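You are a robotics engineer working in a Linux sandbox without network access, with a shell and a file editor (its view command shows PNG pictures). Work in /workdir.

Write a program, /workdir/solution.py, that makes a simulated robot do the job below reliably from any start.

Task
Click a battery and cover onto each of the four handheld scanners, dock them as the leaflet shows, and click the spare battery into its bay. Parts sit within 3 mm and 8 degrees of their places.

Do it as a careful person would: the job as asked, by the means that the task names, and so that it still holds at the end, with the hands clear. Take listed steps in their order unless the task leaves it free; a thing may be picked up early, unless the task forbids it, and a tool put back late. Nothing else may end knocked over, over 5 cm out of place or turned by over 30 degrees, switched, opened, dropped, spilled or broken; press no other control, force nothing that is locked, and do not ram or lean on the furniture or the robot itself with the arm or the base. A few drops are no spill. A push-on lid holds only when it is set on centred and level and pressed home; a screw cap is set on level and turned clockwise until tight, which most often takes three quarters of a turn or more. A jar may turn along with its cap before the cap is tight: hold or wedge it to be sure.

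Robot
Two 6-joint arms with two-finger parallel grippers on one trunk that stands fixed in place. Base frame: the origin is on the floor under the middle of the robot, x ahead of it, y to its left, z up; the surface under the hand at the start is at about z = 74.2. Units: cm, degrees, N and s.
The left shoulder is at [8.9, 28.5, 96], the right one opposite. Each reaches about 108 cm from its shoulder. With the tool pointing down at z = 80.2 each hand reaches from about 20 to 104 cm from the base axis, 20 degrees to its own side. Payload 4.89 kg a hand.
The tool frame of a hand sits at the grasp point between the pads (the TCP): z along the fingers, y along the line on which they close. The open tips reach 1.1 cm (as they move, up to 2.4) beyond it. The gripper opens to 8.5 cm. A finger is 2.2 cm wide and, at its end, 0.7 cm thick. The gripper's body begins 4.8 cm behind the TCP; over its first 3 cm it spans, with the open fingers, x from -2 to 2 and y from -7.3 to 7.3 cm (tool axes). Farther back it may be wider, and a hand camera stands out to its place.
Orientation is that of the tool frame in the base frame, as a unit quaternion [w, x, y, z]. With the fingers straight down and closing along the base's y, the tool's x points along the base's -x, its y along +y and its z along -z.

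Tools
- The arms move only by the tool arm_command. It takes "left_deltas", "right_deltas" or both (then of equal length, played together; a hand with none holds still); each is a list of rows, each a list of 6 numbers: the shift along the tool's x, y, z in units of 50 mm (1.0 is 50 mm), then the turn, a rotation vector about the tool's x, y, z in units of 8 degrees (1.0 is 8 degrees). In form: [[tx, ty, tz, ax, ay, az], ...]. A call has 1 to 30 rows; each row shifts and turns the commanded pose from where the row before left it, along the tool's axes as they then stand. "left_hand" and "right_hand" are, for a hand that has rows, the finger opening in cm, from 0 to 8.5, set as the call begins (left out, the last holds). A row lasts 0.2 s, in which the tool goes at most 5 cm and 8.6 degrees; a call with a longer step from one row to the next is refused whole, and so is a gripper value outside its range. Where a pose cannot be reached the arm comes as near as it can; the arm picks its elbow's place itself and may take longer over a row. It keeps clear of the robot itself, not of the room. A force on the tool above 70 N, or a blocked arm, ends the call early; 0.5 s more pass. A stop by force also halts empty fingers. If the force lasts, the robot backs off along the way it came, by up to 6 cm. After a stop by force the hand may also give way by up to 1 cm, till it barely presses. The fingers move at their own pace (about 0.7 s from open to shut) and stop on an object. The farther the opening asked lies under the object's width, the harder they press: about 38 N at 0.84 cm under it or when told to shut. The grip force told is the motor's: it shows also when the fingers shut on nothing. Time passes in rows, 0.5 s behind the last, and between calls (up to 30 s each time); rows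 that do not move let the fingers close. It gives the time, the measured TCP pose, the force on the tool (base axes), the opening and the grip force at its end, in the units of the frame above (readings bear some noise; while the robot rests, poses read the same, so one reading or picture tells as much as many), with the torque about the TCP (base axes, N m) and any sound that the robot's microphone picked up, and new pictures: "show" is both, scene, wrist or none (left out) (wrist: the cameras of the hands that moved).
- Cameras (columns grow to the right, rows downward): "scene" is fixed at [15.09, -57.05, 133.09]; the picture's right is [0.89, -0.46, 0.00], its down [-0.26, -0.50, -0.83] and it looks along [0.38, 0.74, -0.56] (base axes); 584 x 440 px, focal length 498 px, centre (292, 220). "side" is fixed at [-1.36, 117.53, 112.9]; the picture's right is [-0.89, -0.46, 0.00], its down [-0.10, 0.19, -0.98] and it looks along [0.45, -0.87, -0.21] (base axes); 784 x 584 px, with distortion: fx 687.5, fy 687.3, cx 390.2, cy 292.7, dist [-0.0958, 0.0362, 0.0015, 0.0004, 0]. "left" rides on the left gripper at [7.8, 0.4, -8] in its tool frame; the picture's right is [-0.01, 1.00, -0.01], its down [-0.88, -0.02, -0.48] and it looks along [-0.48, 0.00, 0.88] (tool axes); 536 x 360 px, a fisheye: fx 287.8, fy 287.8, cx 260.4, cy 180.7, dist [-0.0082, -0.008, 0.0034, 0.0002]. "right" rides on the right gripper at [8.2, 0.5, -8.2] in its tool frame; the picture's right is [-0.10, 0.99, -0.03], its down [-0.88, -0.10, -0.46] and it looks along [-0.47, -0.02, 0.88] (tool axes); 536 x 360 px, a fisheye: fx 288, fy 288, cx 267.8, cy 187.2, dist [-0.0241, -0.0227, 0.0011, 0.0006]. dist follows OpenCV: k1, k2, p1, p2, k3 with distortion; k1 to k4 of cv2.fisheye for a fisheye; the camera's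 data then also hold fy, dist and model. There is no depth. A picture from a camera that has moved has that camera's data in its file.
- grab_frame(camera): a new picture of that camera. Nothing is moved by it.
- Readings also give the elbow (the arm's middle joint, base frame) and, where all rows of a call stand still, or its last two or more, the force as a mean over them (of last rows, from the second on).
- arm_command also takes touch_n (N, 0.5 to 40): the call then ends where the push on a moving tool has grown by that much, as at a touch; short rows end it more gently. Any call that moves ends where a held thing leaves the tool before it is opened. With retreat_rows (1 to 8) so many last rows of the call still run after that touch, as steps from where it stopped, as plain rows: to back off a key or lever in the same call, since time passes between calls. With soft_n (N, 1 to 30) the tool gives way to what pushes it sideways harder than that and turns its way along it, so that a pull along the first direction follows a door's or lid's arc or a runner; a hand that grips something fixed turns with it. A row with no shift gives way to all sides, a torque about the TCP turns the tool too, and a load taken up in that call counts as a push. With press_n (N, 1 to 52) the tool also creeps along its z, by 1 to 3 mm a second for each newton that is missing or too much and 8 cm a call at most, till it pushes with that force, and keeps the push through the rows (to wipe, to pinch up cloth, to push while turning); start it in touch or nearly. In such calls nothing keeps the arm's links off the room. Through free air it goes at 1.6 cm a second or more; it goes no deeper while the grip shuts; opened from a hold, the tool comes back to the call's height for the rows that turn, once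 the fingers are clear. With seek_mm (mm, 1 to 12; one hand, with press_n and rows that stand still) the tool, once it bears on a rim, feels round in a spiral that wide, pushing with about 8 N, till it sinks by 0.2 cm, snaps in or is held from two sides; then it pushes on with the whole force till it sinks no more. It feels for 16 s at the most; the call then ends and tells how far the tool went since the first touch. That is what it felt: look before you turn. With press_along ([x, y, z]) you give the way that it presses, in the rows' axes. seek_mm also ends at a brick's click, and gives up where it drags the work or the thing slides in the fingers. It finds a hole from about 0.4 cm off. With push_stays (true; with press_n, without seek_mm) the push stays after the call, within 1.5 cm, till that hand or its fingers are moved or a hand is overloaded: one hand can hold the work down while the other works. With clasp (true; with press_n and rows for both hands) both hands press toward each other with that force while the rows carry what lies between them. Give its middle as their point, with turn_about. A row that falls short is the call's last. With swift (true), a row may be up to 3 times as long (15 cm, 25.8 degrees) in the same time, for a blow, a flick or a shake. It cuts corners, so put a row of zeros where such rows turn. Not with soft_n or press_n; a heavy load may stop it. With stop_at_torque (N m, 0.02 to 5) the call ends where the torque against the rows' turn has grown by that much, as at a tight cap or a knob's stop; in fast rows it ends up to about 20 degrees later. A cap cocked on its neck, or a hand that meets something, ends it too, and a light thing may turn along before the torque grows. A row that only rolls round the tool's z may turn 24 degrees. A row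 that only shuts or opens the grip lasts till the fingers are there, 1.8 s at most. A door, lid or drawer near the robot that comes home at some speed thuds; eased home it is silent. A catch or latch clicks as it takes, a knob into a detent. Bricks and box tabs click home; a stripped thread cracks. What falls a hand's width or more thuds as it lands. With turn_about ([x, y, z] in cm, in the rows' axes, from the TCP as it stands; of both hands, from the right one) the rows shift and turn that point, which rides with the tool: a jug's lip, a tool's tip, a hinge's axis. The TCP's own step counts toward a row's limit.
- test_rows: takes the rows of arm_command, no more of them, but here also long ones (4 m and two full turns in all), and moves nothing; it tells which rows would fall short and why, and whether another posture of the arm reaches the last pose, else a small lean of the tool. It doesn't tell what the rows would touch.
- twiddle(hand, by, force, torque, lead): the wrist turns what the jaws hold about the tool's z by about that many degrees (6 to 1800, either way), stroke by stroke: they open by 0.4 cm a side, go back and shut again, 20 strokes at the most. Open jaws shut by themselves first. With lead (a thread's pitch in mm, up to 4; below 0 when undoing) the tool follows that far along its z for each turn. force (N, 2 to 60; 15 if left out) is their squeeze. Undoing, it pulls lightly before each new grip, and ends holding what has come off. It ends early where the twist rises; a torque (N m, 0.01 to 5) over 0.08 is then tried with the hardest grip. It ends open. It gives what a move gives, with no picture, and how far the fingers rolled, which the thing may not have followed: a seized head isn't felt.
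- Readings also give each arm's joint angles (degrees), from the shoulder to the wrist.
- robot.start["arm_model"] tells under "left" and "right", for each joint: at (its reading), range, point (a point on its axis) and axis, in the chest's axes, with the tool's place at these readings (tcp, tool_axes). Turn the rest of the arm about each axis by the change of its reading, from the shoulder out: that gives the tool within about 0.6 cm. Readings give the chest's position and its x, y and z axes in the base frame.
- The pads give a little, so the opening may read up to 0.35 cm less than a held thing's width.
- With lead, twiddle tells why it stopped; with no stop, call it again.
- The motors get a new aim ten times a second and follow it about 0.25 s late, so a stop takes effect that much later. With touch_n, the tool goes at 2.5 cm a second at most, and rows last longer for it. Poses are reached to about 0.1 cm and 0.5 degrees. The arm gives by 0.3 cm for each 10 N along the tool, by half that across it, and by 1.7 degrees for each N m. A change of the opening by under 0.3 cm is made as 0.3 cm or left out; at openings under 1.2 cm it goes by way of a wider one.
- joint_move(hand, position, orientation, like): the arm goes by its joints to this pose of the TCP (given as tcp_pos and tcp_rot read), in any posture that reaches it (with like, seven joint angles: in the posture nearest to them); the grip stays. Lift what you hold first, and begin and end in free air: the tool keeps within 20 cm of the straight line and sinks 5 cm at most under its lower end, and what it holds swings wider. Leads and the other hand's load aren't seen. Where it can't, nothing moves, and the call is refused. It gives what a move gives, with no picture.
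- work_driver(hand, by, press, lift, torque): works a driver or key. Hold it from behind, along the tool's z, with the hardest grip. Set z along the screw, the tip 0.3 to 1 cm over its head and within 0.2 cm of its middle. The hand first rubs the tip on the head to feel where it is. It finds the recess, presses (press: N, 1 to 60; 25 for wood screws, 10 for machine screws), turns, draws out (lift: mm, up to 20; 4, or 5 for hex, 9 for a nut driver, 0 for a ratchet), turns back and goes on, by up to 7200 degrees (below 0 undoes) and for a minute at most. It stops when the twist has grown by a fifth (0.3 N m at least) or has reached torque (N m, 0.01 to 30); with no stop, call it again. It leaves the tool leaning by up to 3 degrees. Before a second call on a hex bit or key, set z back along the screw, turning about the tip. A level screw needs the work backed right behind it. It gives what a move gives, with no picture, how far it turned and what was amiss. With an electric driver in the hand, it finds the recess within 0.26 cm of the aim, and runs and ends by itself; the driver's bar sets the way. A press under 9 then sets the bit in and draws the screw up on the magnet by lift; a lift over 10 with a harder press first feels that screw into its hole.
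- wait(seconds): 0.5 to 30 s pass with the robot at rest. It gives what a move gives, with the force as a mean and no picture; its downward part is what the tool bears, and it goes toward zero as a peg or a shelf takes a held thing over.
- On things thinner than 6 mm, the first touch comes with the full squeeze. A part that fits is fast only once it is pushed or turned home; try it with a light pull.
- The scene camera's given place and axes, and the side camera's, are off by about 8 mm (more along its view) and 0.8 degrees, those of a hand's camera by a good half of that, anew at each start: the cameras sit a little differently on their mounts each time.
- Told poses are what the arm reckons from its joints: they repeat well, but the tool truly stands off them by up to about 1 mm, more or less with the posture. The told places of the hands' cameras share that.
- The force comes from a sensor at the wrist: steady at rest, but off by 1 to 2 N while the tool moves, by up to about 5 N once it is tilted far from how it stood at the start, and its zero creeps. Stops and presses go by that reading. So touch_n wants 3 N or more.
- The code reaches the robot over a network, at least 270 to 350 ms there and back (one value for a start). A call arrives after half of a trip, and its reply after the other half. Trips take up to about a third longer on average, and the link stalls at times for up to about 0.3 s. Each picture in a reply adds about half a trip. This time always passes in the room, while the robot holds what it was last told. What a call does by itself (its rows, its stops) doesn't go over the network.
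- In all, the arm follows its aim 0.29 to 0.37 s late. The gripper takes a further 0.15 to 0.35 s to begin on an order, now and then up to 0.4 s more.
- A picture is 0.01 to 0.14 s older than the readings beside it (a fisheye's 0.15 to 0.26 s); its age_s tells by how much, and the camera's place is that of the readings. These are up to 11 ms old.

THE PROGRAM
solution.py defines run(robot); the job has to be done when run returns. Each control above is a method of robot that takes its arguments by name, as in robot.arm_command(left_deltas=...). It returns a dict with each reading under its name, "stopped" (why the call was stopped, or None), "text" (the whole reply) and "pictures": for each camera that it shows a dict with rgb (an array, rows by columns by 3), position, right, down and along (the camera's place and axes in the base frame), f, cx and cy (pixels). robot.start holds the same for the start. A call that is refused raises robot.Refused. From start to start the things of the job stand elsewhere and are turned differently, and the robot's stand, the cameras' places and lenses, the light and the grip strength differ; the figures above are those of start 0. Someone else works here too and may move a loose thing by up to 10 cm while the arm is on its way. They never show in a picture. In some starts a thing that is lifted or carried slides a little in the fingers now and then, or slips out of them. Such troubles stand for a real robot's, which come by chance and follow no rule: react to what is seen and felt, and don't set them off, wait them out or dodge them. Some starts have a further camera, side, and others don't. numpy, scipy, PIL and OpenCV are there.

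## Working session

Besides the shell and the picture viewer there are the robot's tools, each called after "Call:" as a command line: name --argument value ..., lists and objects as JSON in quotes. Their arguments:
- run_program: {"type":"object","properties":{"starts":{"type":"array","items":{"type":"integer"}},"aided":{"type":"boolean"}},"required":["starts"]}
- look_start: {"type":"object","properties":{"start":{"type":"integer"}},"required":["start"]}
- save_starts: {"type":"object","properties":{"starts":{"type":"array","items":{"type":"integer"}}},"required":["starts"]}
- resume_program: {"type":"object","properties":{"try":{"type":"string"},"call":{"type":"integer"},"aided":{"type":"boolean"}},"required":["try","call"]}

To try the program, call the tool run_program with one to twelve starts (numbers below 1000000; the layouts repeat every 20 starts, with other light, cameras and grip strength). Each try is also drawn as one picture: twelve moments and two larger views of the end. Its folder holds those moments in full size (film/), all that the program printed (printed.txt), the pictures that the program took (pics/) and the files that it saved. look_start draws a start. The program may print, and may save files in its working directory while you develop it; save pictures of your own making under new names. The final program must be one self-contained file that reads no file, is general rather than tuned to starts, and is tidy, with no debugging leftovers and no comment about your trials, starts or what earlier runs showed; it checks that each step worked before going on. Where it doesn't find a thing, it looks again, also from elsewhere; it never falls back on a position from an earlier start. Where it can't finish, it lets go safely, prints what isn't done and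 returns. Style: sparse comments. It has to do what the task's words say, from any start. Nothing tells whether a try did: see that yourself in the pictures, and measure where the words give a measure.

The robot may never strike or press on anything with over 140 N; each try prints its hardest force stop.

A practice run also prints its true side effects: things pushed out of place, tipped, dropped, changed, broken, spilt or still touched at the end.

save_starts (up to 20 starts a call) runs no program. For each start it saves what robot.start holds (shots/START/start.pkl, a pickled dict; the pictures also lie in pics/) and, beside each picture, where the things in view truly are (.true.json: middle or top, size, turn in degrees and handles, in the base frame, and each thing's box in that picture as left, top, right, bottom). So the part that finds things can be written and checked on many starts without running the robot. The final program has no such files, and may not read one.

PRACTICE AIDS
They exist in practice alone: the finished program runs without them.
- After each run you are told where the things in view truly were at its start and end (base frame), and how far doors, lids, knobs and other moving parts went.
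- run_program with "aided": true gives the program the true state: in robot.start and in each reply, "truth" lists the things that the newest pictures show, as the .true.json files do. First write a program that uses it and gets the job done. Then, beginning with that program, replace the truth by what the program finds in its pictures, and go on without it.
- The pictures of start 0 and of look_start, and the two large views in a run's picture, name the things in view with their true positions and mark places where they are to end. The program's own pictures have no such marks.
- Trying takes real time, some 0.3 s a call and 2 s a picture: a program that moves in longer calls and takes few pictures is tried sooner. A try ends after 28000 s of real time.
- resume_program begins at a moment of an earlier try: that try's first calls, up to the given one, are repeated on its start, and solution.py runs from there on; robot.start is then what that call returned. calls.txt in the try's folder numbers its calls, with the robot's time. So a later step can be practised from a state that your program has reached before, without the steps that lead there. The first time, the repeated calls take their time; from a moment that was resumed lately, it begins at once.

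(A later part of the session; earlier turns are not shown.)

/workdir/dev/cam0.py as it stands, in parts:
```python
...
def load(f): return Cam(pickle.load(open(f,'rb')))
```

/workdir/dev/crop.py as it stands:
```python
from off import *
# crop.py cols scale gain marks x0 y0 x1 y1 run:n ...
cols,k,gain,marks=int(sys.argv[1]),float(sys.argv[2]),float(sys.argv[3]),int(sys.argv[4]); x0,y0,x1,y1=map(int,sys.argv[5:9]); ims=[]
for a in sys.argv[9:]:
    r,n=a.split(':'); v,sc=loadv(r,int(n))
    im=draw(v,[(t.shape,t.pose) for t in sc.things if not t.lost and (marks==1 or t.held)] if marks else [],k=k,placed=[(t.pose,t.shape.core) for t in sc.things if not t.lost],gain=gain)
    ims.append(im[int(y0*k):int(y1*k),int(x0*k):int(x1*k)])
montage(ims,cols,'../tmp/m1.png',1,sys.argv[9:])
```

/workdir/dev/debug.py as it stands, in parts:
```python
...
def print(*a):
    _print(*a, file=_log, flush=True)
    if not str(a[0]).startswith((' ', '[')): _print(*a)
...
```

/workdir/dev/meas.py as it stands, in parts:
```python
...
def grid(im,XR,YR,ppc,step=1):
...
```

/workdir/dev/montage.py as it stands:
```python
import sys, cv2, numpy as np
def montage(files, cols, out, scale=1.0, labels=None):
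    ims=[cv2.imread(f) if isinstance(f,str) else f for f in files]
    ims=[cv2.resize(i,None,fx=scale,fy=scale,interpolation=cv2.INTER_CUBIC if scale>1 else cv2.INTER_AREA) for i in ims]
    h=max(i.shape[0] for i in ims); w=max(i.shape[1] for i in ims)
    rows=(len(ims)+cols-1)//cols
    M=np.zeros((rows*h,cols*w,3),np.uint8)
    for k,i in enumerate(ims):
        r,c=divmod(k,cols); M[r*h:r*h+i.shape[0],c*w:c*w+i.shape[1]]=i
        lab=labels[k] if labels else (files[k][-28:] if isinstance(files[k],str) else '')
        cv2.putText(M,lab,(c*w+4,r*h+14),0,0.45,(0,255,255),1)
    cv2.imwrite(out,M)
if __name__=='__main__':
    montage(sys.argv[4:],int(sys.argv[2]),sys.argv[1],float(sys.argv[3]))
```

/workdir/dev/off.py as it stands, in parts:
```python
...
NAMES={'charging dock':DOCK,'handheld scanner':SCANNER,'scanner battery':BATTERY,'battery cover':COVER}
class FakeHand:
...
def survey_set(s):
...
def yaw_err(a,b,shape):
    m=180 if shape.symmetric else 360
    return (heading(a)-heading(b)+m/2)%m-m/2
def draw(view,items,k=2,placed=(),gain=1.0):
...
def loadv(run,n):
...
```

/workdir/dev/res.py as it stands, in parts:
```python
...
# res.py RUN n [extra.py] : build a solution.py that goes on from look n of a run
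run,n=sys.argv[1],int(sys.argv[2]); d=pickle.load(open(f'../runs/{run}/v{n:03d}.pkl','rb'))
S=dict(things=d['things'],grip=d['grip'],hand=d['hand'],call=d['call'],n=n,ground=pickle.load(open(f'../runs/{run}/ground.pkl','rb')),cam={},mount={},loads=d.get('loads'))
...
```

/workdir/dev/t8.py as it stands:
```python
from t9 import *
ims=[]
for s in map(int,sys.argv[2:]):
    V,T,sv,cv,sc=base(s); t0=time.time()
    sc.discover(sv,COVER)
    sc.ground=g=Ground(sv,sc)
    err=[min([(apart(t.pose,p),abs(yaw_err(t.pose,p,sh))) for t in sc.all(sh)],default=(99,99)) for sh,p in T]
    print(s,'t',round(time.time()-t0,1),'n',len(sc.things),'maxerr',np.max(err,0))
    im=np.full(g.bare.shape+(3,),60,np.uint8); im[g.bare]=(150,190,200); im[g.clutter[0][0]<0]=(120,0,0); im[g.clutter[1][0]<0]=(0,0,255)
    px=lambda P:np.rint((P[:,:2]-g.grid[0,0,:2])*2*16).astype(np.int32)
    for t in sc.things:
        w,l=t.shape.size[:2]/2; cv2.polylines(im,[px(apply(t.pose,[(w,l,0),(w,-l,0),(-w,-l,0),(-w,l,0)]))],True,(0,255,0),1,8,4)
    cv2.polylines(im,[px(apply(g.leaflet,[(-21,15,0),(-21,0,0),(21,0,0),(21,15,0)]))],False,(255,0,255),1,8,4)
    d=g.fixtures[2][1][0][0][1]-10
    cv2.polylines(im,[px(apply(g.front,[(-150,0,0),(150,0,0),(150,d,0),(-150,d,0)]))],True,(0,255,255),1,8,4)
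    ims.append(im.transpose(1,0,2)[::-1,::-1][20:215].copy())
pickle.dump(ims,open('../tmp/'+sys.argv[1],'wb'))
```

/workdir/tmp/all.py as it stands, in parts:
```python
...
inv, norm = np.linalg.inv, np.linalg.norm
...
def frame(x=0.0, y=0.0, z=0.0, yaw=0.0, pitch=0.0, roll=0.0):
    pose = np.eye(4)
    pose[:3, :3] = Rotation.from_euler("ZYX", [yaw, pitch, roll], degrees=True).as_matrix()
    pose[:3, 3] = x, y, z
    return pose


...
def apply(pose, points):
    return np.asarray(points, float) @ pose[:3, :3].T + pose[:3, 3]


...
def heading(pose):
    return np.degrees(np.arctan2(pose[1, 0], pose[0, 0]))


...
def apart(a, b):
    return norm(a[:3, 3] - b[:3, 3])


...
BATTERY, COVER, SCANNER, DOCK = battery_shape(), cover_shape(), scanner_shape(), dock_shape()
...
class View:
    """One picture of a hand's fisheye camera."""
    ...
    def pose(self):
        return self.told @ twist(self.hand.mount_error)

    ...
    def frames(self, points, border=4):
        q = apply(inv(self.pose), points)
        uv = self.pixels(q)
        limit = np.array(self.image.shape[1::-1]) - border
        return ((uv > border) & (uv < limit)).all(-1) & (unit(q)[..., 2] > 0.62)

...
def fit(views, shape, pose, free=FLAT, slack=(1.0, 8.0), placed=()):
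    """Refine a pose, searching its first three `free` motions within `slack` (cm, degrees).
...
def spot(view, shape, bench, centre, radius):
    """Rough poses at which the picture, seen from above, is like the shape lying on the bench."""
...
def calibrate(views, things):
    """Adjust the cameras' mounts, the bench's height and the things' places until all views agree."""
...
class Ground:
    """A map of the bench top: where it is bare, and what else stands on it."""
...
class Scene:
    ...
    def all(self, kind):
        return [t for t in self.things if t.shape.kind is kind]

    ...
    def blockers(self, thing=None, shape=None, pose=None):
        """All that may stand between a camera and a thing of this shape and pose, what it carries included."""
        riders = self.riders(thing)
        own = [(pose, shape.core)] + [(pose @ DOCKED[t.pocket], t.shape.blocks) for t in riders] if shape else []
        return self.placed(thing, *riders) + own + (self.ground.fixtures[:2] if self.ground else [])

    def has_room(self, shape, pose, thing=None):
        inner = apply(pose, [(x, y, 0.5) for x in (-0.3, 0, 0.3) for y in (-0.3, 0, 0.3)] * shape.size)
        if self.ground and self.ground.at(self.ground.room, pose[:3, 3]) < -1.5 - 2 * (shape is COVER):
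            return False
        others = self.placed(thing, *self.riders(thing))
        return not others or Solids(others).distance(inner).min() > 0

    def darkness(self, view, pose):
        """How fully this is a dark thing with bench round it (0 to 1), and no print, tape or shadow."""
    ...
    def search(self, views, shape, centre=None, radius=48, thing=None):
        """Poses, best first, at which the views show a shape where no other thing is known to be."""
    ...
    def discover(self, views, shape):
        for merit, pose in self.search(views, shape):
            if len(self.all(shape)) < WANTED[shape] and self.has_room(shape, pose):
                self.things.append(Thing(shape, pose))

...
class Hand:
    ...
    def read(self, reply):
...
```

```bash
cd /workdir/dev; python3 crop.py 2 1.3 1.5 1 0 0 536 360 020_start218:1 020_start218:2 020_start218:3 020_start218:4; cat r8.sh t9.py | head -70
```

```text
export OMP_NUM_THREADS=1 OPENBLAS_NUM_THREADS=1; python3 t8.py a $(seq 100 109) > ../tmp/o1 2>&1 & python3 t8.py b $(seq 110 119) > ../tmp/o2 2>&1; wait; cat ../tmp/o1 ../tmp/o2
python3 -c "
import pickle;from montage import montage
montage(pickle.load(open('../tmp/a','rb'))+pickle.load(open('../tmp/b','rb')),5,'../tmp/m1.png',1.5,[str(i) for i in range(100,120)])"
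from off import *
import os
def base(s):
    f=f'../tmp/base_{s}.pkl'
    V,T,bench,H=survey_set(s)
    sv=[V[n] for n in ('l0','l1','r0','r1')]; cv=[V[h+str(i)] for h in 'lr' for i in (3,4,5,6)]
    sc=Scene()
    if os.path.exists(f):
        d=pickle.load(open(f,'rb'))
        for h in 'lr': H[h].mount_error=d[h]
        sc.things=[Thing({x.name:x for x in WANTED}[n],p) for n,p in d['t']]
    else:
        for shape in (DOCK,SCANNER,BATTERY): sc.discover(sv,shape)
        calibrate(sv+cv,sc.things)
        pickle.dump(dict(l=H['l'].mount_error,r=H['r'].mount_error,t=[(t.shape.name,t.pose) for t in sc.things]),open(f,'wb'))
    sc.ground=Ground(sv,sc)
    return V,T,sv,cv,sc
if __name__=='__main__':
  ims=[];labels=[]
  for s in map(int,sys.argv[2:]):
    V,T,sv,cv,sc=base(s)
    c=sc.search(sv,COVER); tc=[p for sh,p in T if sh is COVER]
    for q in tc:
        best=max([(m,abs(yaw_err(p,q,COVER))) for m,p in c if apart(p,q)<1],default=(0,0))
        if best[0]>0.5 and best[1]<5: continue
        print(s,q[:2,3],'best',np.array(best),'room',sc.ground.at(sc.ground.room,q[:3,3]))
        for n,v in zip(('l0','l1','r0','r1'),sv):
            if not v.frames(q[:3,3]): continue
            sp=[(l,apart(p,q),yaw_err(p,q,COVER)) for l,p in spot(v,COVER,sc.bench,v.pose[:2,3],48) if apart(p,q)<3]
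            q2=q.copy(); q2[2,3]=sc.bench
            p,su,sh=fit([v],COVER,q2,placed=sc.blockers())
            print('   ',n,'spot',np.array(sp).ravel(),'fit',np.array([su,sh,apart(p,q)]),'stands',sc.stands_out(v,q2))
        v=min(sv,key=lambda v:apart(v.pose,q))
        col,seen=v.colours(level_grid(q[:2,3],12,8,sc.bench+1.5))
        ims.append(np.clip(col[...,::-1],0,255).astype(np.uint8).transpose(1,0,2)[::-1,::-1].copy()); labels.append(str(s))
  pickle.dump((ims,labels),open('../tmp/'+sys.argv[1],'wb'))
```

View /workdir/tmp/m1.png

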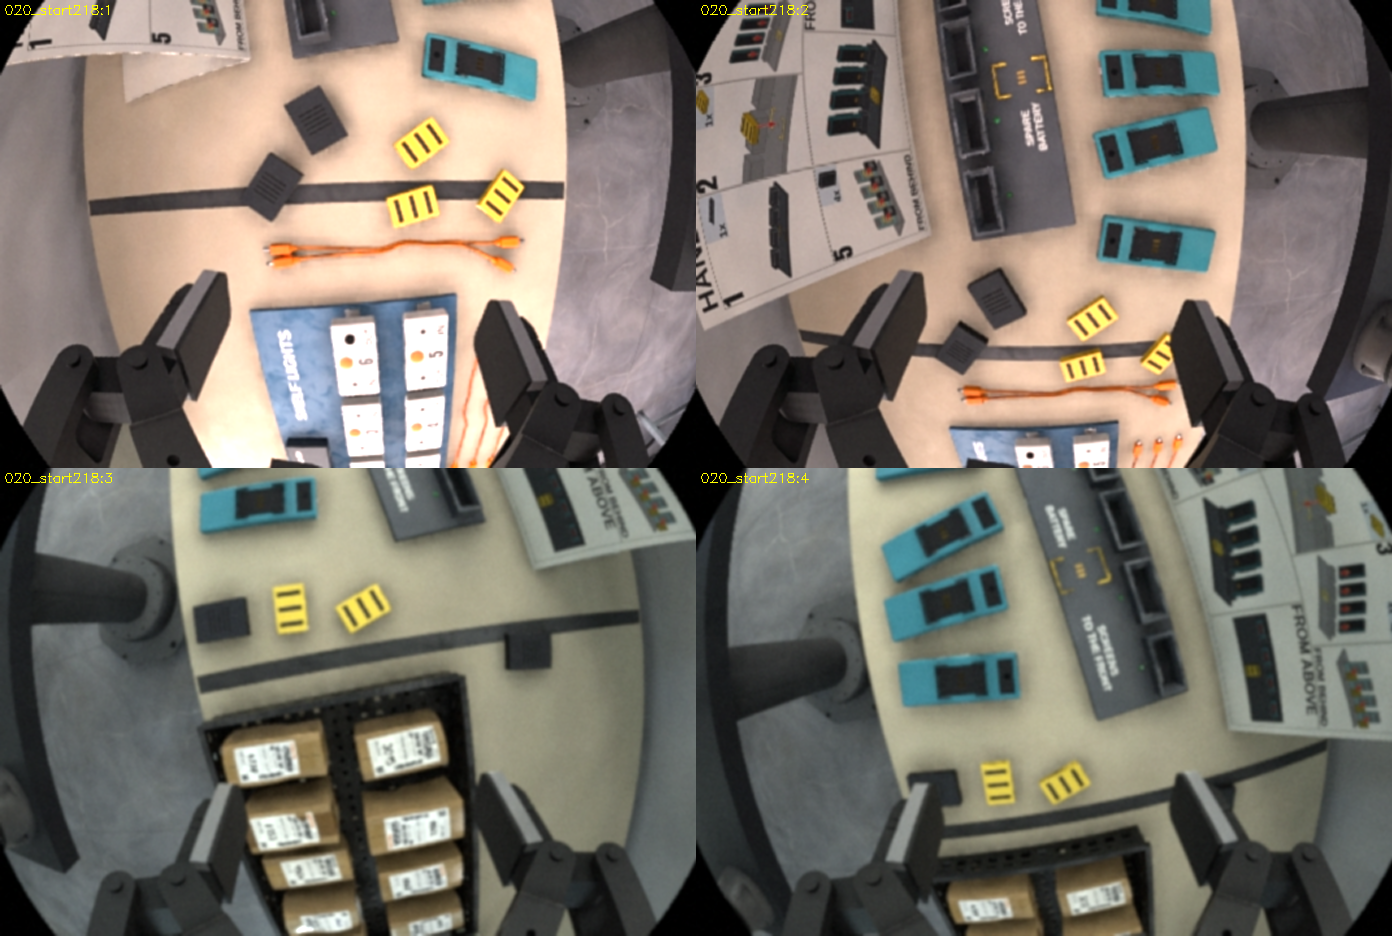

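```bash
cd /workdir/dev; cat > t19.py <<'E'
from off import *
ims=[];L=[]
for a in sys.argv[1:]:
    r,n=a.split(':'); v,sc=loadv(r,int(n))
    print(a,'bench',round(sc.bench,2),[t['foot_top_z'][0] for t in v.truth if 'cover' in t['name']][:1],'mount',v.hand.mount_error*[1,1,1,57,57,57],'known',[t.pose[:2,3].round(0).tolist() for t in sc.all(COVER)])
    T=[frame(*t['centre'][:2],sc.bench,t['yaw']) for t in v.truth if t['name']=='battery cover']
    T=[q for q in T if all(apart(q,t.pose)>1 for t in sc.all(COVER)) and v.frames(q[:3,3])]
    for q in T:
        pl=sc.blockers(None,COVER,q)
        for sl in ((0.3,2),(1,8)):
            p,su,sh=fit([v],COVER,q,slack=sl,placed=pl); print('   ',q[:2,3],'fit',(inv(q)@p)[:2,3],round(su,2),round(sh,2),'dark',round(sc.darkness(v,p),2),'room',sc.has_room(COVER,q))
        print('    spot',[(round(float(l),2),round(apart(p,q),1)) for l,p in spot(v,COVER,sc.bench,q[:2,3],10) if apart(p,q)<3])
    ims.append(draw(v,[(COVER,q) for q in T],k=1.3,gain=1.5)); L.append(a)
montage(ims,2,'../tmp/m1.png',1,L)
E
python3 t19.py 020_start218:43 020_start213:17 020_start213:67 020_start219:13; python3 t19.py 020_start213:{18,19,20,21,22,23,24,25} 020_start219:{14,15,17,18,19,20} | cut -c1-200;  python3 t19.py 020_start218:43 020_start213:17 020_start213:67 020_start219:13 >/dev/null
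```

```text
020_start218:43 bench 74.82 [74.9] mount [-0.02 -0.17 -0.72  0.05  0.14  0.26] known [[55.0, -15.0], [75.0, 39.0], [80.0, 47.0]]
    [ 94.3 -19.5] fit [ 0.01 -0.04] 0.83 1.0 dark 1.0 room True
    [ 94.3 -19.5] fit [ 0.01 -0.04] 0.83 1.0 dark 1.0 room True
    spot [(0.7, np.float64(1.1)), (0.68, np.float64(0.5)), (0.67, np.float64(1.1)), (0.66, np.float64(0.0)), (0.65, np.float64(0.0)), (0.63, np.float64(0.0)), (0.62, np.float64(0.0)), (0.61, np.float64(1.0))]
020_start213:17 bench 73.19 [73.3] mount [ 0.11  0.13  0.46  0.25  0.11 -0.56] known [[59.0, -7.0], [77.0, 31.0]]
    [79.9 -8. ] fit [ 0.09 -0.08] 0.78 0.43 dark 0.58 room True
    [79.9 -8. ] fit [ 0.09 -0.08] 0.78 0.43 dark 0.58 room True
    spot []
020_start213:67 bench 73.19 [73.3] mount [ 0.52  0.   -0.45 -0.2  -0.33 -0.16] known [[77.0, 31.0], [59.0, -7.0], [80.0, -8.0]]
    [ 51.7 -11.7] fit [ 0.11 -0.06] 0.9 1.0 dark 1.0 room True
    [ 51.7 -11.7] fit [ 0.11 -0.06] 0.9 1.0 dark 1.0 room True
    spot [(0.62, np.float64(1.5)), (0.59, np.float64(2.5)), (0.58, np.float64(1.0)), (0.56, np.float64(1.5)), (0.55, np.float64(0.0)), (0.53, np.float64(1.1)), (0.52, np.float64(0.7)), (0.51, np.float64(2.7)), (0.51, np.float64(1.0)), (0.5, np.float64(1.4))]
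020_start219:13 bench 73.9 [74.0] mount [-0.3  -0.08 -1.42 -0.26 -0.28  0.18] known [[70.0, 50.0], [59.0, -8.0]]
    [50.  52.1] fit [-0.13 -0.05] 0.97 1.0 dark 1.0 room True
    [50.  52.1] fit [-0.13 -0.05] 0.97 1.0 dark 1.0 room True
    spot [(0.68, np.float64(1.1)), (0.66, np.float64(1.0)), (0.63, np.float64(1.6)), (0.63, np.float64(0.7)), (0.61, np.float64(1.4)), (0.58, np.float64(1.1)), (0.58, np.float64(1.6)), (0.56, np.float64(1.6)), (0.54, np.float64(1.0))]
020_start213:18 bench 73.19 [73.3] mount [ 0.11  0.13  0.46  0.25  0.11 -0.56] known [[59.0, -7.0], [77.0, 31.0]]
    [79.9 -8. ] fit [-0.01 -0.18] 0.94 0.39 dark 0.72 room True
    [79.9 -8. ] fit [-0.01 -0.18] 0.94 0.39 dark 0.72 room True
    spot [(0.67, np.float64(1.6)), (0.59, np.float64(2.9)), (0.58, np.float64(1.8)), (0.57, np.float64(2.8)), (0.56, np.float64(2.1)), (0.53, np.float64(1.8)), (0.52, np.float64(1.8)), (0.5, np.float6
020_start213:19 bench 73.19 [73.3] mount [ 0.11  0.13  0.46  0.25  0.11 -0.56] known [[59.0, -7.0], [77.0, 31.0]]
020_start213:20 bench 73.19 [73.3] mount [ 0.47 -0.06 -0.48 -0.33 -0.29 -0.19] known [[59.0, -7.0], [77.0, 31.0]]
    [ 51.7 -11.7] fit [ 0.1  -0.07] 0.89 1.0 dark 1.0 room True
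    [ 51.7 -11.7] fit [ 0.1  -0.07] 0.89 1.0 dark 1.0 room True
    spot [(0.61, np.float64(2.5)), (0.6, np.float64(1.5)), (0.58, np.float64(1.1)), (0.56, np.float64(1.6)), (0.54, np.float64(0.0)), (0.53, np.float64(0.7)), (0.52, np.float64(0.0)), (0.52, np.float6
020_start213:21 bench 73.19 [73.3] mount [ 0.11  0.13  0.46  0.25  0.11 -0.56] known [[59.0, -7.0], [77.0, 31.0]]
    [79.9 -8. ] fit [-0.  -0.2] 1.0 0.22 dark 0.94 room True
    [79.9 -8. ] fit [-0.  -0.2] 0.96 0.22 dark 0.94 room True
    spot [(0.58, np.float64(2.0)), (0.56, np.float64(2.1)), (0.48, np.float64(1.8)), (0.46, np.float64(1.8)), (0.45, np.float64(2.9))]
020_start213:22 bench 73.19 [73.3] mount [ 0.11  0.13  0.46  0.25  0.11 -0.56] known [[59.0, -7.0], [77.0, 31.0]]
020_start213:23 bench 73.19 [73.3] mount [ 0.11  0.13  0.46  0.25  0.11 -0.56] known [[59.0, -7.0], [77.0, 31.0]]
020_start213:24 bench 73.19 [73.3] mount [ 0.47 -0.06 -0.48 -0.33 -0.29 -0.19] known [[59.0, -7.0], [77.0, 31.0]]
    [ 51.7 -11.7] fit [-0.12 -0.09] 0.66 1.0 dark 1.0 room True
    [ 51.7 -11.7] fit [-0.12 -0.08] 0.66 1.0 dark 1.0 room True
    spot [(0.69, np.float64(0.7)), (0.65, np.float64(1.1)), (0.65, np.float64(0.7)), (0.63, np.float64(1.1)), (0.61, np.float64(0.5)), (0.58, np.float64(1.5)), (0.57, np.float64(1.1)), (0.54, np.float
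    [79.9 -8. ] fit [-0.06 -0.16] 0.78 1.0 dark 1.0 room True
    [79.9 -8. ] fit [-0.06 -0.16] 0.78 1.0 dark 1.0 room True
    spot [(0.72, np.float64(0.0)), (0.59, np.float64(0.0)), (0.59, np.float64(0.7)), (0.54, np.float64(1.5)), (0.51, np.float64(0.7)), (0.5, np.float64(1.6)), (0.5, np.float64(0.5)), (0.48, np.float64
020_start213:25 bench 73.19 [73.3] mount [ 0.47 -0.06 -0.48 -0.33 -0.29 -0.19] known [[59.0, -7.0], [77.0, 31.0]]
    [ 51.7 -11.7] fit [ 0.   -0.67] 0.75 0.54 dark 0.77 room True
    [ 51.7 -11.7] fit [ 0.24 -0.68] 0.75 0.5 dark 0.94 room True
    spot [(0.52, np.float64(1.8)), (0.46, np.float64(2.2)), (0.46, np.float64(2.1))]
    [79.9 -8. ] fit [-0.04 -0.23] 0.8 1.0 dark 1.0 room True
    [79.9 -8. ] fit [-0.04 -0.23] 0.8 1.0 dark 1.0 room True
    spot [(0.65, np.float64(0.5)), (0.56, np.float64(0.7)), (0.56, np.float64(1.5)), (0.55, np.float64(0.7)), (0.54, np.float64(1.6)), (0.51, np.float64(2.5)), (0.5, np.float64(1.8)), (0.5, np.float64
020_start219:14 bench 73.9 [74.0] mount [-0.3  -0.08 -1.42 -0.26 -0.28  0.18] known [[70.0, 50.0], [59.0, -8.0]]
    [50.  52.1] fit [-0.1  -0.06] 1.0 0.41 dark 1.0 room True
    [50.  52.1] fit [-0.1  -0.06] 1.0 0.41 dark 1.0 room True
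    spot [(0.75, np.float64(2.2)), (0.67, np.float64(2.1)), (0.65, np.float64(2.1)), (0.63, np.float64(2.5)), (0.59, np.float64(2.1)), (0.57, np.float64(2.9))]
020_start219:15 bench 73.9 [74.0] mount [-0.3  -0.08 -1.42 -0.26 -0.28  0.18] known [[70.0, 50.0], [59.0, -8.0]]
    [50.  52.1] fit [0.05 0.02] 0.92 1.0 dark 1.0 room True
    [50.  52.1] fit [0.05 0.02] 0.92 1.0 dark 1.0 room True
    spot [(0.74, np.float64(1.0)), (0.62, np.float64(1.1)), (0.61, np.float64(1.5)), (0.59, np.float64(0.5)), (0.58, np.float64(1.4)), (0.56, np.float64(0.0)), (0.56, np.float64(2.1)), (0.55, np.float
020_start219:17 bench 73.9 [74.0] mount [-0.3  -0.08 -1.42 -0.26 -0.28  0.18] known [[70.0, 50.0], [59.0, -8.0]]
    [50.  52.1] fit [0.02 0.03] 0.82 1.0 dark 1.0 room True
    [50.  52.1] fit [0.02 0.03] 0.82 1.0 dark 1.0 room True
    spot [(0.76, np.float64(0.5)), (0.64, np.float64(0.5)), (0.62, np.float64(0.0)), (0.6, np.float64(0.0)), (0.56, np.float64(1.1)), (0.55, np.float64(1.1)), (0.54, np.float64(1.5)), (0.54, np.float6
020_start219:18 bench 73.9 [74.0] mount [-0.3  -0.08 -1.42 -0.26 -0.28  0.18] known [[70.0, 50.0], [59.0, -8.0]]
    [50.  52.1] fit [-0.01 -0.  ] 0.89 1.0 dark 1.0 room True
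    [50.  52.1] fit [-0.01 -0.  ] 0.89 1.0 dark 1.0 room True
    spot [(0.76, np.float64(0.7)), (0.65, np.float64(0.7)), (0.64, np.float64(0.5)), (0.62, np.float64(0.5)), (0.61, np.float64(1.6)), (0.6, np.float64(1.1)), (0.57, np.float64(1.6)), (0.54, np.float6
020_start219:19 bench 73.9 [74.0] mount [0.24 0.01 1.01 0.46 0.15 0.15] known [[70.0, 50.0], [59.0, -8.0]]
    [72.8  1.6] fit [-0.  0.] 0.0 0.0 dark 1.0 room False
    [72.8  1.6] fit [-0.  0.] 0.0 0.0 dark 1.0 room False
    spot [(0.82, np.float64(0.7)), (0.75, np.float64(1.0)), (0.67, np.float64(1.1)), (0.65, np.float64(1.4)), (0.64, np.float64(1.1)), (0.62, np.float64(1.1)), (0.58, np.float64(1.8)), (0.57, np.float
020_start219:20 bench 73.9 [74.0] mount [0.24 0.01 1.01 0.46 0.15 0.15] known [[70.0, 50.0], [59.0, -8.0]]
    [72.8  1.6] fit [0.04 0.  ] 1.0 0.37 dark 1.0 room False
    [72.8  1.6] fit [ 0.05 -1.25] 0.6 0.45 dark 0.32 room False
    spot [(0.86, np.float64(0.5)), (0.69, np.float64(0.0)), (0.68, np.float64(0.5)), (0.63, np.float64(0.5)), (0.6, np.float64(1.8)), (0.6, np.float64(1.1)), (0.6, np.float64(0.5)), (0.58, np.float64(
```

View /workdir/tmp/m1.png

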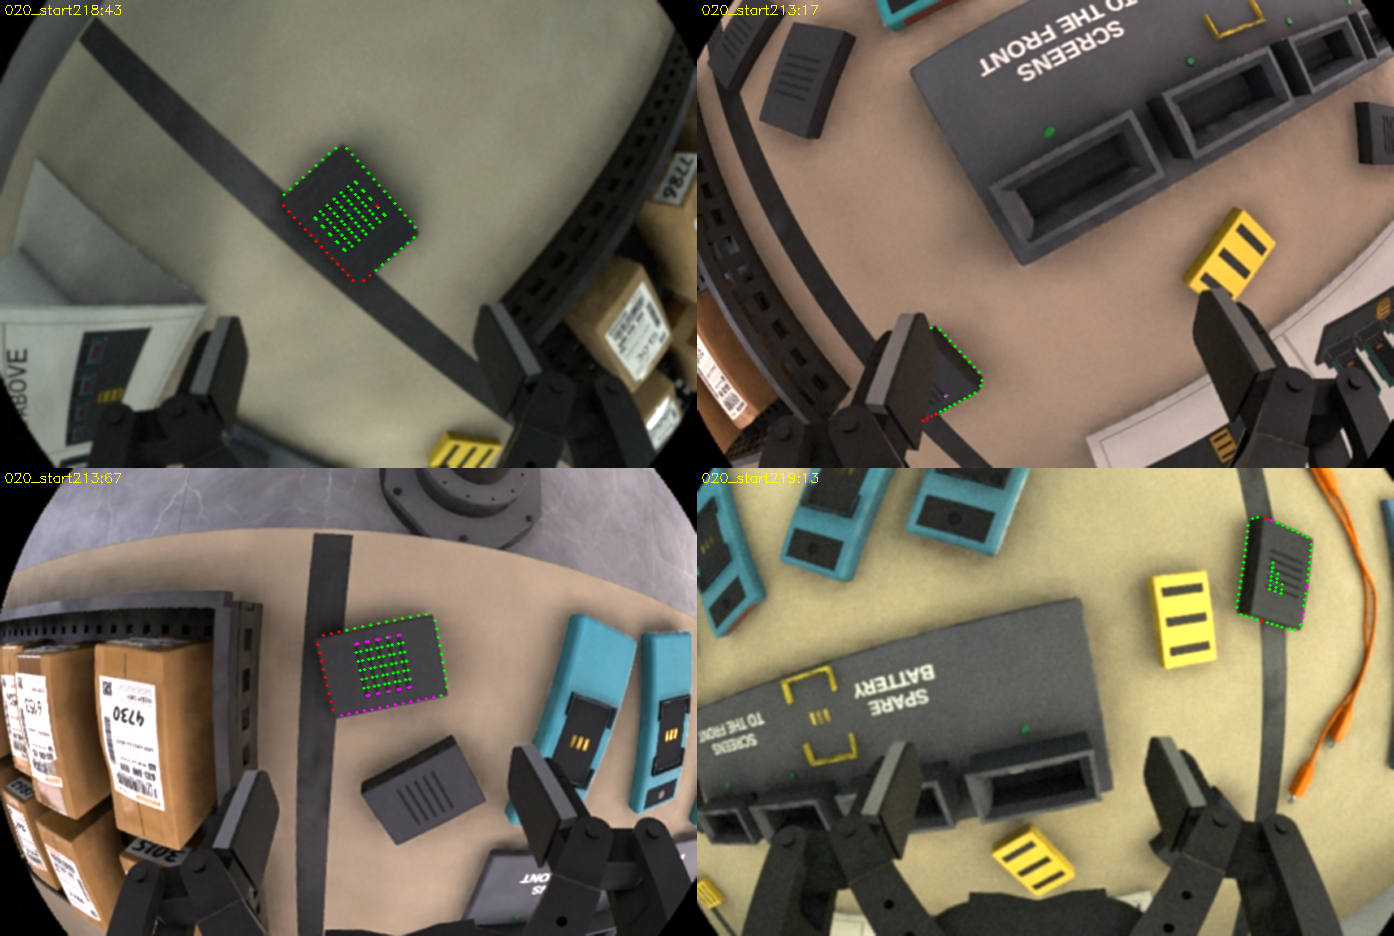

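```bash
cd /workdir/dev; cat > t20.py <<'E'
from off import *
def replay(run,ov,close):
    H={n:FakeHand(n) for n in ('left','right')}; T=[]
    def L(n):
        d=pickle.load(open(f'../runs/{run}/v{n:03d}.pkl','rb')); v=View(d,H[d['hand']],d['tcp'],d['opening'])
        for t in d['truth']:
            if t['name'] in NAMES and not any(np.hypot(*(np.array(t['centre'][:2])-o['centre'][:2]))<1 for o in T): T.append(t)
            if 'leaflet' in t['name']: H['leaf']=t
        return v
    views=[L(n) for n in ov]; cl=[L(n) for n in close]; sc=Scene()
    for k in range(0,len(views),4):
        for sh in (DOCK,SCANNER,BATTERY): sc.discover(views[k:k+4],sh)
        print(run,[len(sc.all(s)) for s in (DOCK,SCANNER,BATTERY)])
    calibrate(views+cl,sc.things); sc.ground=Ground(views,sc)
    return views,cl,sc,T,H
def gmap(sc):
    g=sc.ground; im=np.zeros(g.bare.shape+(3,),np.uint8); im[g.bare]=(120,120,120); im[g.room<0]+=np.uint8((60,0,0))
    im[g.clutter[1][0]<0]+=np.uint8((0,100,0)); im[g.clutter[0][0]<0]+=np.uint8((0,0,120))
    for t in sc.things:
        p=apply(t.pose,np.array([(-1,-1,0),(1,-1,0),(1,1,0),(-1,1,0)])*t.shape.size/2); cv2.polylines(im,[np.rint((p[:,:2]-g.grid[0,0,:2])*2).astype(np.int32)],True,(0,255,255))
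    p=apply(g.leaflet,[(-21,0,0),(21,0,0)]); cv2.polylines(im,[np.rint((p[:,:2]-g.grid[0,0,:2])*2).astype(np.int32)],False,(255,255,255))
    return im.transpose(1,0,2)[::-1,::-1].copy()
if __name__=='__main__':
  ims=[]
  for run,ov,close in (('020_start213',range(1,9),range(9,17)),('020_start219',range(1,5),range(5,13))):
    views,cl,sc,T,H=replay(run,ov,close)
    for t in sc.things:
        u=min([u for u in T if NAMES[u['name']] is t.shape],key=lambda u:norm(u['centre'][:2]-t.pose[:2,3]))
        if norm(u['centre'][:2]-t.pose[:2,3])>0.4: print('BAD',t.shape.name,t.pose[:2,3])
    print(sc.ground.leaflet[:2,3],heading(sc.ground.leaflet),H.get('leaf'))
    print([(round(float(m),2),p[:2,3].round(0).tolist()) for m,p in sc.search(views[-4:],COVER)])
    ims.append(gmap(sc))
  montage(ims,2,'../tmp/m1.png',2.5,['213','219'])
E
OMP_NUM_THREADS=1 python3 t20.py
```

```text
020_start213 [0, 4, 5]
020_start213 [1, 4, 5]
BAD dock [39.78 83.73]
[98.51 72.75] -79.50000000000001 None
[(0.92, [59.0, -7.0]), (0.89, [77.0, 31.0]), (0.82, [59.0, -7.0]), (0.82, [77.0, 31.0]), (0.8, [59.0, -7.0]), (0.79, [77.0, 31.0]), (0.6, [72.0, 4.0]), (0.57, [71.0, 17.0]), (0.55, [71.0, 15.0]), (0.52, [71.0, 3.0]), (0.51, [69.0, 26.0]), (0.49, [71.0, 3.0]), (0.47, [72.0, 6.0]), (0.46, [69.0, 26.0]), (0.46, [69.0, 26.0]), (0.45, [52.0, -12.0]), (0.45, [70.0, 24.0]), (0.45, [71.0, 15.0]), (0.44, [70.0, 24.0]), (0.43, [70.0, 16.0]), (0.42, [71.0, 13.0]), (0.41, [69.0, 18.0])]
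020_start219 [1, 4, 5]
BAD dock [67.36 14.83]
[80.38 27.11] -75.0 {'name': 'scanner leaflet', 'centre': [90.2, 29.2, 87.3], 'size': [42.0, 19.3, 26.5], 'yaw': -76.0, 'tilt': 0, 'foot_top_z': [74.0, 100.5]}
[(0.9, [70.0, 50.0]), (0.9, [59.0, -8.0]), (0.81, [70.0, 50.0]), (0.8, [59.0, -8.0]), (0.8, [70.0, 50.0]), (0.77, [59.0, -8.0]), (0.75, [59.0, -8.0]), (0.73, [59.0, -8.0]), (0.7, [59.0, -8.0]), (0.55, [57.0, 36.0]), (0.44, [64.0, 38.0]), (0.43, [58.0, 37.0]), (0.4, [42.0, 66.0]), (0.39, [64.0, 38.0]), (0.39, [64.0, 38.0]), (0.33, [60.0, -48.0]), (0.33, [60.0, -48.0]), (0.31, [60.0, -48.0])]
```

View /workdir/tmp/m1.png

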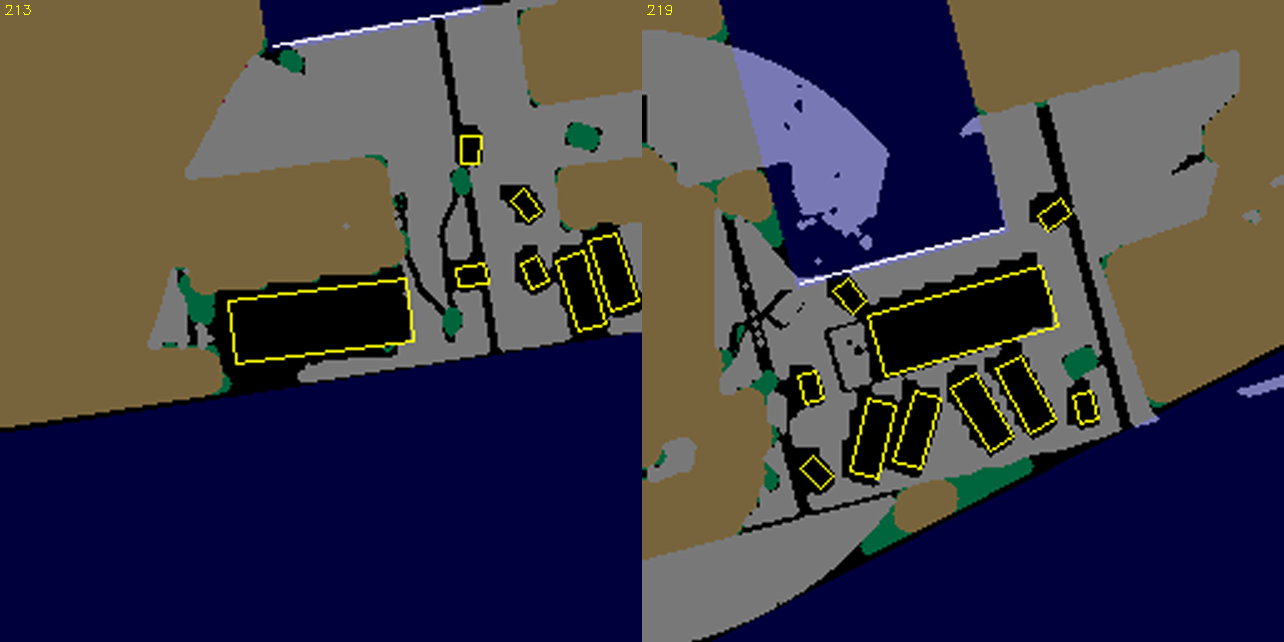

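```bash
cd /workdir/dev; cat > sets.py <<'E'
from off import *
def sets(which=None):
    """name, overview views, close views, truth [(shape,pose)], bench"""
    for s in range(100,120):
        if which and s not in which: continue
        V,T,bench,H=survey_set(s)
        yield s,[V[n] for n in ('l0','l1','r0','r1')],[V[h+str(i)] for h in 'lr' for i in (3,4,5,6)],T,bench
    done=set()
    for d in sorted(glob.glob('../runs/0[1-9]?_start*')):
        s=int(d.split('start')[1])
        if s in done or (which and s not in which) or not glob.glob(d+'/v012.pkl') or not glob.glob(d+'/v001.pkl'): continue
        done.add(s); log=open(d+'/log.txt').read().split('\n'); k=4*sum('overview' in l for l in log[1:3])
        H={n:FakeHand(n) for n in ('left','right')}; T=[]
        def L(n):
            p=pickle.load(open(f'{d}/v{n:03d}.pkl','rb')); v=View(p,H[p['hand']],p['tcp'],p['opening'])
            for t in p['truth'] or []:
                if t['name'] in NAMES and not any(np.hypot(*(np.array(t['centre'][:2])-o['centre'][:2]))<1 for o in T): T.append(t)
            return v
        ov=[L(n) for n in range(1,5)]; cl=[L(n) for n in range(k+1,k+9)]
        if not T: continue
        bench=np.mean([t['foot_top_z'][0] for t in T])
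        yield s,ov,cl,[(NAMES[t['name']],frame(*t['centre'][:2],bench,t['yaw'])) for t in T],bench
E
cat > t21.py <<'E'
from sets import *
for i,(s,ov,cl,T,bench) in enumerate(sets()):
    if i%2!=int(sys.argv[1]): continue
    q=[p for sh,p in T if sh is DOCK][0]; sc=Scene(); R=[]
    for v in ov:
        for like,rough in spot(v,DOCK,sc.bench,v.pose[:2,3],48):
            for yaw in (0,180):
                t=rough@frame(yaw=yaw); p,su,sh=fit([v],DOCK,t,placed=sc.blockers(None,DOCK,t))
                R.append((apart(p,q)<2.5 and abs(yaw_err(p,q,DOCK))<5,like,su,sh,apart(p,q)))
    f=lambda L:' '.join(f'({r[1]:.2f} {r[2]:.2f} {r[3]:.2f} d{r[4]:.0f})' for r in L)
    key=lambda r:-r[2]*(r[1]*r[3])**.5
    print(s,f'{bench-74.2:+.1f}','GOOD',f(sorted([r for r in R if r[0]],key=key)[:2]),'BAD',f(sorted([r for r in R if not r[0]],key=key)[:2]))
E
export OMP_NUM_THREADS=1; python3 t21.py 0 > ../tmp/o1 & python3 t21.py 1 > ../tmp/o2; wait; sort -n ../tmp/o1 ../tmp/o2
```

```text
100 -0.0 GOOD (0.46 0.79 0.77 d0) (0.56 0.59 0.82 d1) BAD (0.56 0.37 0.85 d1) (0.46 0.34 0.78 d1)
101 -0.1 GOOD (0.57 0.77 0.95 d1) (0.42 0.61 0.75 d1) BAD (0.57 0.47 0.95 d0) (0.41 0.35 0.97 d37)
102 +0.3 GOOD (0.69 0.78 0.97 d0) (0.67 0.77 0.88 d0) BAD (0.45 0.55 0.95 d9) (0.67 0.37 0.79 d2)
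103 -0.7 GOOD (0.61 0.75 0.78 d1) (0.50 0.60 0.76 d1) BAD (0.41 0.26 0.91 d40) (0.41 0.24 0.97 d40)
104 +0.4 GOOD (0.68 0.91 0.88 d1) (0.80 0.77 0.91 d1) BAD (0.68 0.47 0.87 d2) (0.36 0.66 0.81 d9)
105 -0.6 GOOD (0.46 0.79 0.84 d1) (0.65 0.55 0.98 d1) BAD (0.46 0.42 0.90 d1) (0.44 0.47 0.66 d3)
106 -1.1 GOOD (0.60 0.50 0.90 d1) (0.52 0.46 0.73 d1) BAD (0.35 0.51 0.66 d45) (0.39 0.49 0.64 d19)
107 -0.2 GOOD (0.58 0.64 0.97 d1) BAD (0.58 0.42 0.95 d1) (0.47 0.32 0.90 d38)
108 +0.6 GOOD (0.68 0.76 0.98 d1) (0.45 0.40 0.64 d2) BAD (0.68 0.45 0.97 d1) (0.45 0.52 0.54 d2)
109 -0.9 GOOD (0.64 0.47 0.87 d1) (0.37 0.49 0.36 d2) BAD (0.64 0.39 0.86 d1) (0.46 0.36 0.89 d4)
110 +0.2 GOOD (0.74 0.74 0.90 d1) (0.63 0.77 0.73 d0) BAD (0.41 0.31 0.97 d37) (0.47 0.25 0.83 d40)
111 +0.6 GOOD (0.71 0.77 0.89 d1) (0.52 0.80 0.79 d1) BAD (0.71 0.30 0.84 d1) (0.42 0.35 0.97 d10)
112 -0.4 GOOD (0.46 0.80 0.67 d1) (0.66 0.46 0.91 d0) BAD (0.66 0.41 0.78 d1) (0.39 0.63 0.32 d51)
113 -0.9 GOOD (0.64 0.80 0.83 d1) (0.50 0.49 0.87 d1) BAD (0.41 0.44 0.96 d37) (0.39 0.34 0.96 d24)
114 -0.7 GOOD (0.45 0.66 0.74 d1) (0.65 0.44 0.98 d1) BAD (0.47 0.54 0.66 d57) (0.65 0.28 0.97 d1)
115 -0.1 GOOD (0.66 0.90 0.96 d1) (0.64 0.72 0.91 d0) BAD (0.64 0.41 0.91 d1) (0.38 0.47 0.84 d11)
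116 -0.5 GOOD (0.66 0.79 0.80 d1) (0.80 0.53 0.98 d1) BAD (0.66 0.43 0.84 d1) (0.80 0.34 0.98 d1)
117 -0.4 GOOD (0.66 0.67 0.98 d0) (0.48 0.76 0.83 d1) BAD (0.66 0.35 0.97 d1) (0.42 0.40 0.94 d31)
118 +0.7 GOOD (0.58 0.72 0.84 d1) (0.48 0.79 0.84 d1) BAD (0.48 0.45 0.85 d2) (0.38 0.35 0.95 d37)
119 -0.2 GOOD (0.49 0.77 0.82 d0) (0.55 0.47 0.80 d0) BAD (0.49 0.36 0.87 d1) (0.36 0.50 0.52 d56)Traceback (most recent call last):
  File "/workdir/dev/t21.py", line 2, in <module>
    for i,(s,ov,cl,T,bench) in enumerate(sets()):
                               ~~~~~~~~~^^^^^^^^
  File "/workdir/dev/sets.py", line 12, in sets
    done.add(s); log=open(d+'/log.txt').read().split('\n'); k=4*sum('overview' in l for l in log[1:3])
                     ~~~~^^^^^^^^^^^^^^
FileNotFoundError: [Errno 2] No such file or directory: '../runs/011_start11/log.txt'
Traceback (most recent call last):
  File "/workdir/dev/t21.py", line 2, in <module>
    for i,(s,ov,cl,T,bench) in enumerate(sets()):
                               ~~~~~~~~~^^^^^^^^
  File "/workdir/dev/sets.py", line 12, in sets
    done.add(s); log=open(d+'/log.txt').read().split('\n'); k=4*sum('overview' in l for l in log[1:3])
                     ~~~~^^^^^^^^^^^^^^
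FileNotFoundError: [Errno 2] No such file or directory: '../runs/011_start11/log.txt'
```

```bash
cd /workdir/dev; sed -i "s|or not glob.glob(d+'/v001.pkl')|or not glob.glob(d+'/v001.pkl') or not glob.glob(d+'/log.txt')|" sets.py; cat > t22.py <<'E'
from off import *
v,sc=loadv('020_start218',43); q=frame(94.3,-19.5,sc.bench,92)
for l,r in spot(v,COVER,sc.bench,(94.2,-18.5),8):
    p,su,sh=fit([v],COVER,r,placed=sc.blockers(None,COVER,r))
    print(round(float(l),2),(inv(q)@r)[:2,3],round(yaw_err(r,q,COVER)),'->',(inv(q)@p)[:2,3],round(yaw_err(p,q,COVER)),round(su,2))
E
python3 t22.py
```

```text
0.69 [ 0.47 -0.92] 88 -> [ 0.5  -1.88] -88 0.2
0.68 [0.5  0.03] 4 -> [-0.01  0.04] 0 0.83
0.67 [0.34 0.96] -80 -> [0.08 1.95] -87 0.24
0.66 [-0.11 -0.06] -20 -> [-0.89  0.04] 0 0.56
0.64 [ 0.3  -0.02] 52 -> [0.85 0.6 ] 60 0.13
0.63 [-0.11  0.04] 28 -> [-1.36 -0.09] 11 0.23
0.63 [0.15 0.79] 76 -> [0.82 1.74] 78 0.12
0.61 [-0.05 -0.31] -44 -> [-0.73  0.03] -43 0.17
0.61 [ 0.26 -0.77] -68 -> [ 0.65 -1.57] -76 0.14
```

```bash
cd /workdir/dev; python3 crop.py 3 1.25 1.5 0 80 0 456 290 015_start201:24 014_start5:36 020_start219:70 020_start216:55 020_start217:56 020_start219:73; grep -A12 slipped ../runs/014_start5/log.txt | cut -c1-120 | head -14;  grep -A12 slipped ../runs/015_start201/log.txt | cut -c1-120 | head -14
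```

```text
the cover slipped out of the right hand
[376s #161] hunt COVER(73.8,-36.0,-35)
[376s #161] inspect . 32 0
    v36 search COVER [(0.89, 80.8, -42.6, 169), (0.77, 80.8, -42.6, -11), (0.77, 80.8, -42.6, 169)]
    v36 FIND COVER(80.8,-42.6,169) True err [-0.82  2.19 -6.1 ] yaw -11.6 tilt 0
[380s #163] pick right COVER(80.8,-42.6,169) grip(w6.7,p1.8,lean0,c1.5)
    v37 confirm COVER(80.8,-42.6,169) False sup 0.45 shown 1.00 err [-0.82  2.19 -6.1 ] yaw -11.6 tilt 0
    v37 search COVER []
    v37 FIND COVER(80.8,-42.6,169) False err [-0.82  2.19 -6.1 ] yaw -11.6 tilt 0
a cover is no longer in its place
[383s #165] hunt COVER(80.8,-42.6,169)
[383s #165] inspect . 32 0
    v38 search COVER [(0.96, 80.8, -42.7, 169), (0.83, 80.8, -42.7, -11), (0.81, 80.8, -42.7, 169)]
the battery slipped out of the left hand
[230s #86] hunt BATTERY(64.6,-14.4,75)
[230s #86] inspect . 32 0
    v24 search BATTERY []
    v24 FIND BATTERY(64.6,-14.4,75) False err [-1.21 -0.25  5.83] yaw 88.2 tilt 144
[240s #89] inspect . 38 80
    v25 search BATTERY []
    v25 FIND BATTERY(64.6,-14.4,75) False err [-1.21 -0.25  5.83] yaw 88.2 tilt 144
[244s #91] inspect . 38 -80
    v26 search BATTERY []
    v26 FIND BATTERY(64.6,-14.4,75) False err [-1.21 -0.25  5.83] yaw 88.2 tilt 144
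[251s #93] overview
    v30 confirm DOCK(77.0,-7.5,-102) True sup 0.91 shown 0.69 err [-0.12  0.03 -0.06] yaw -0.1 tilt 0
```

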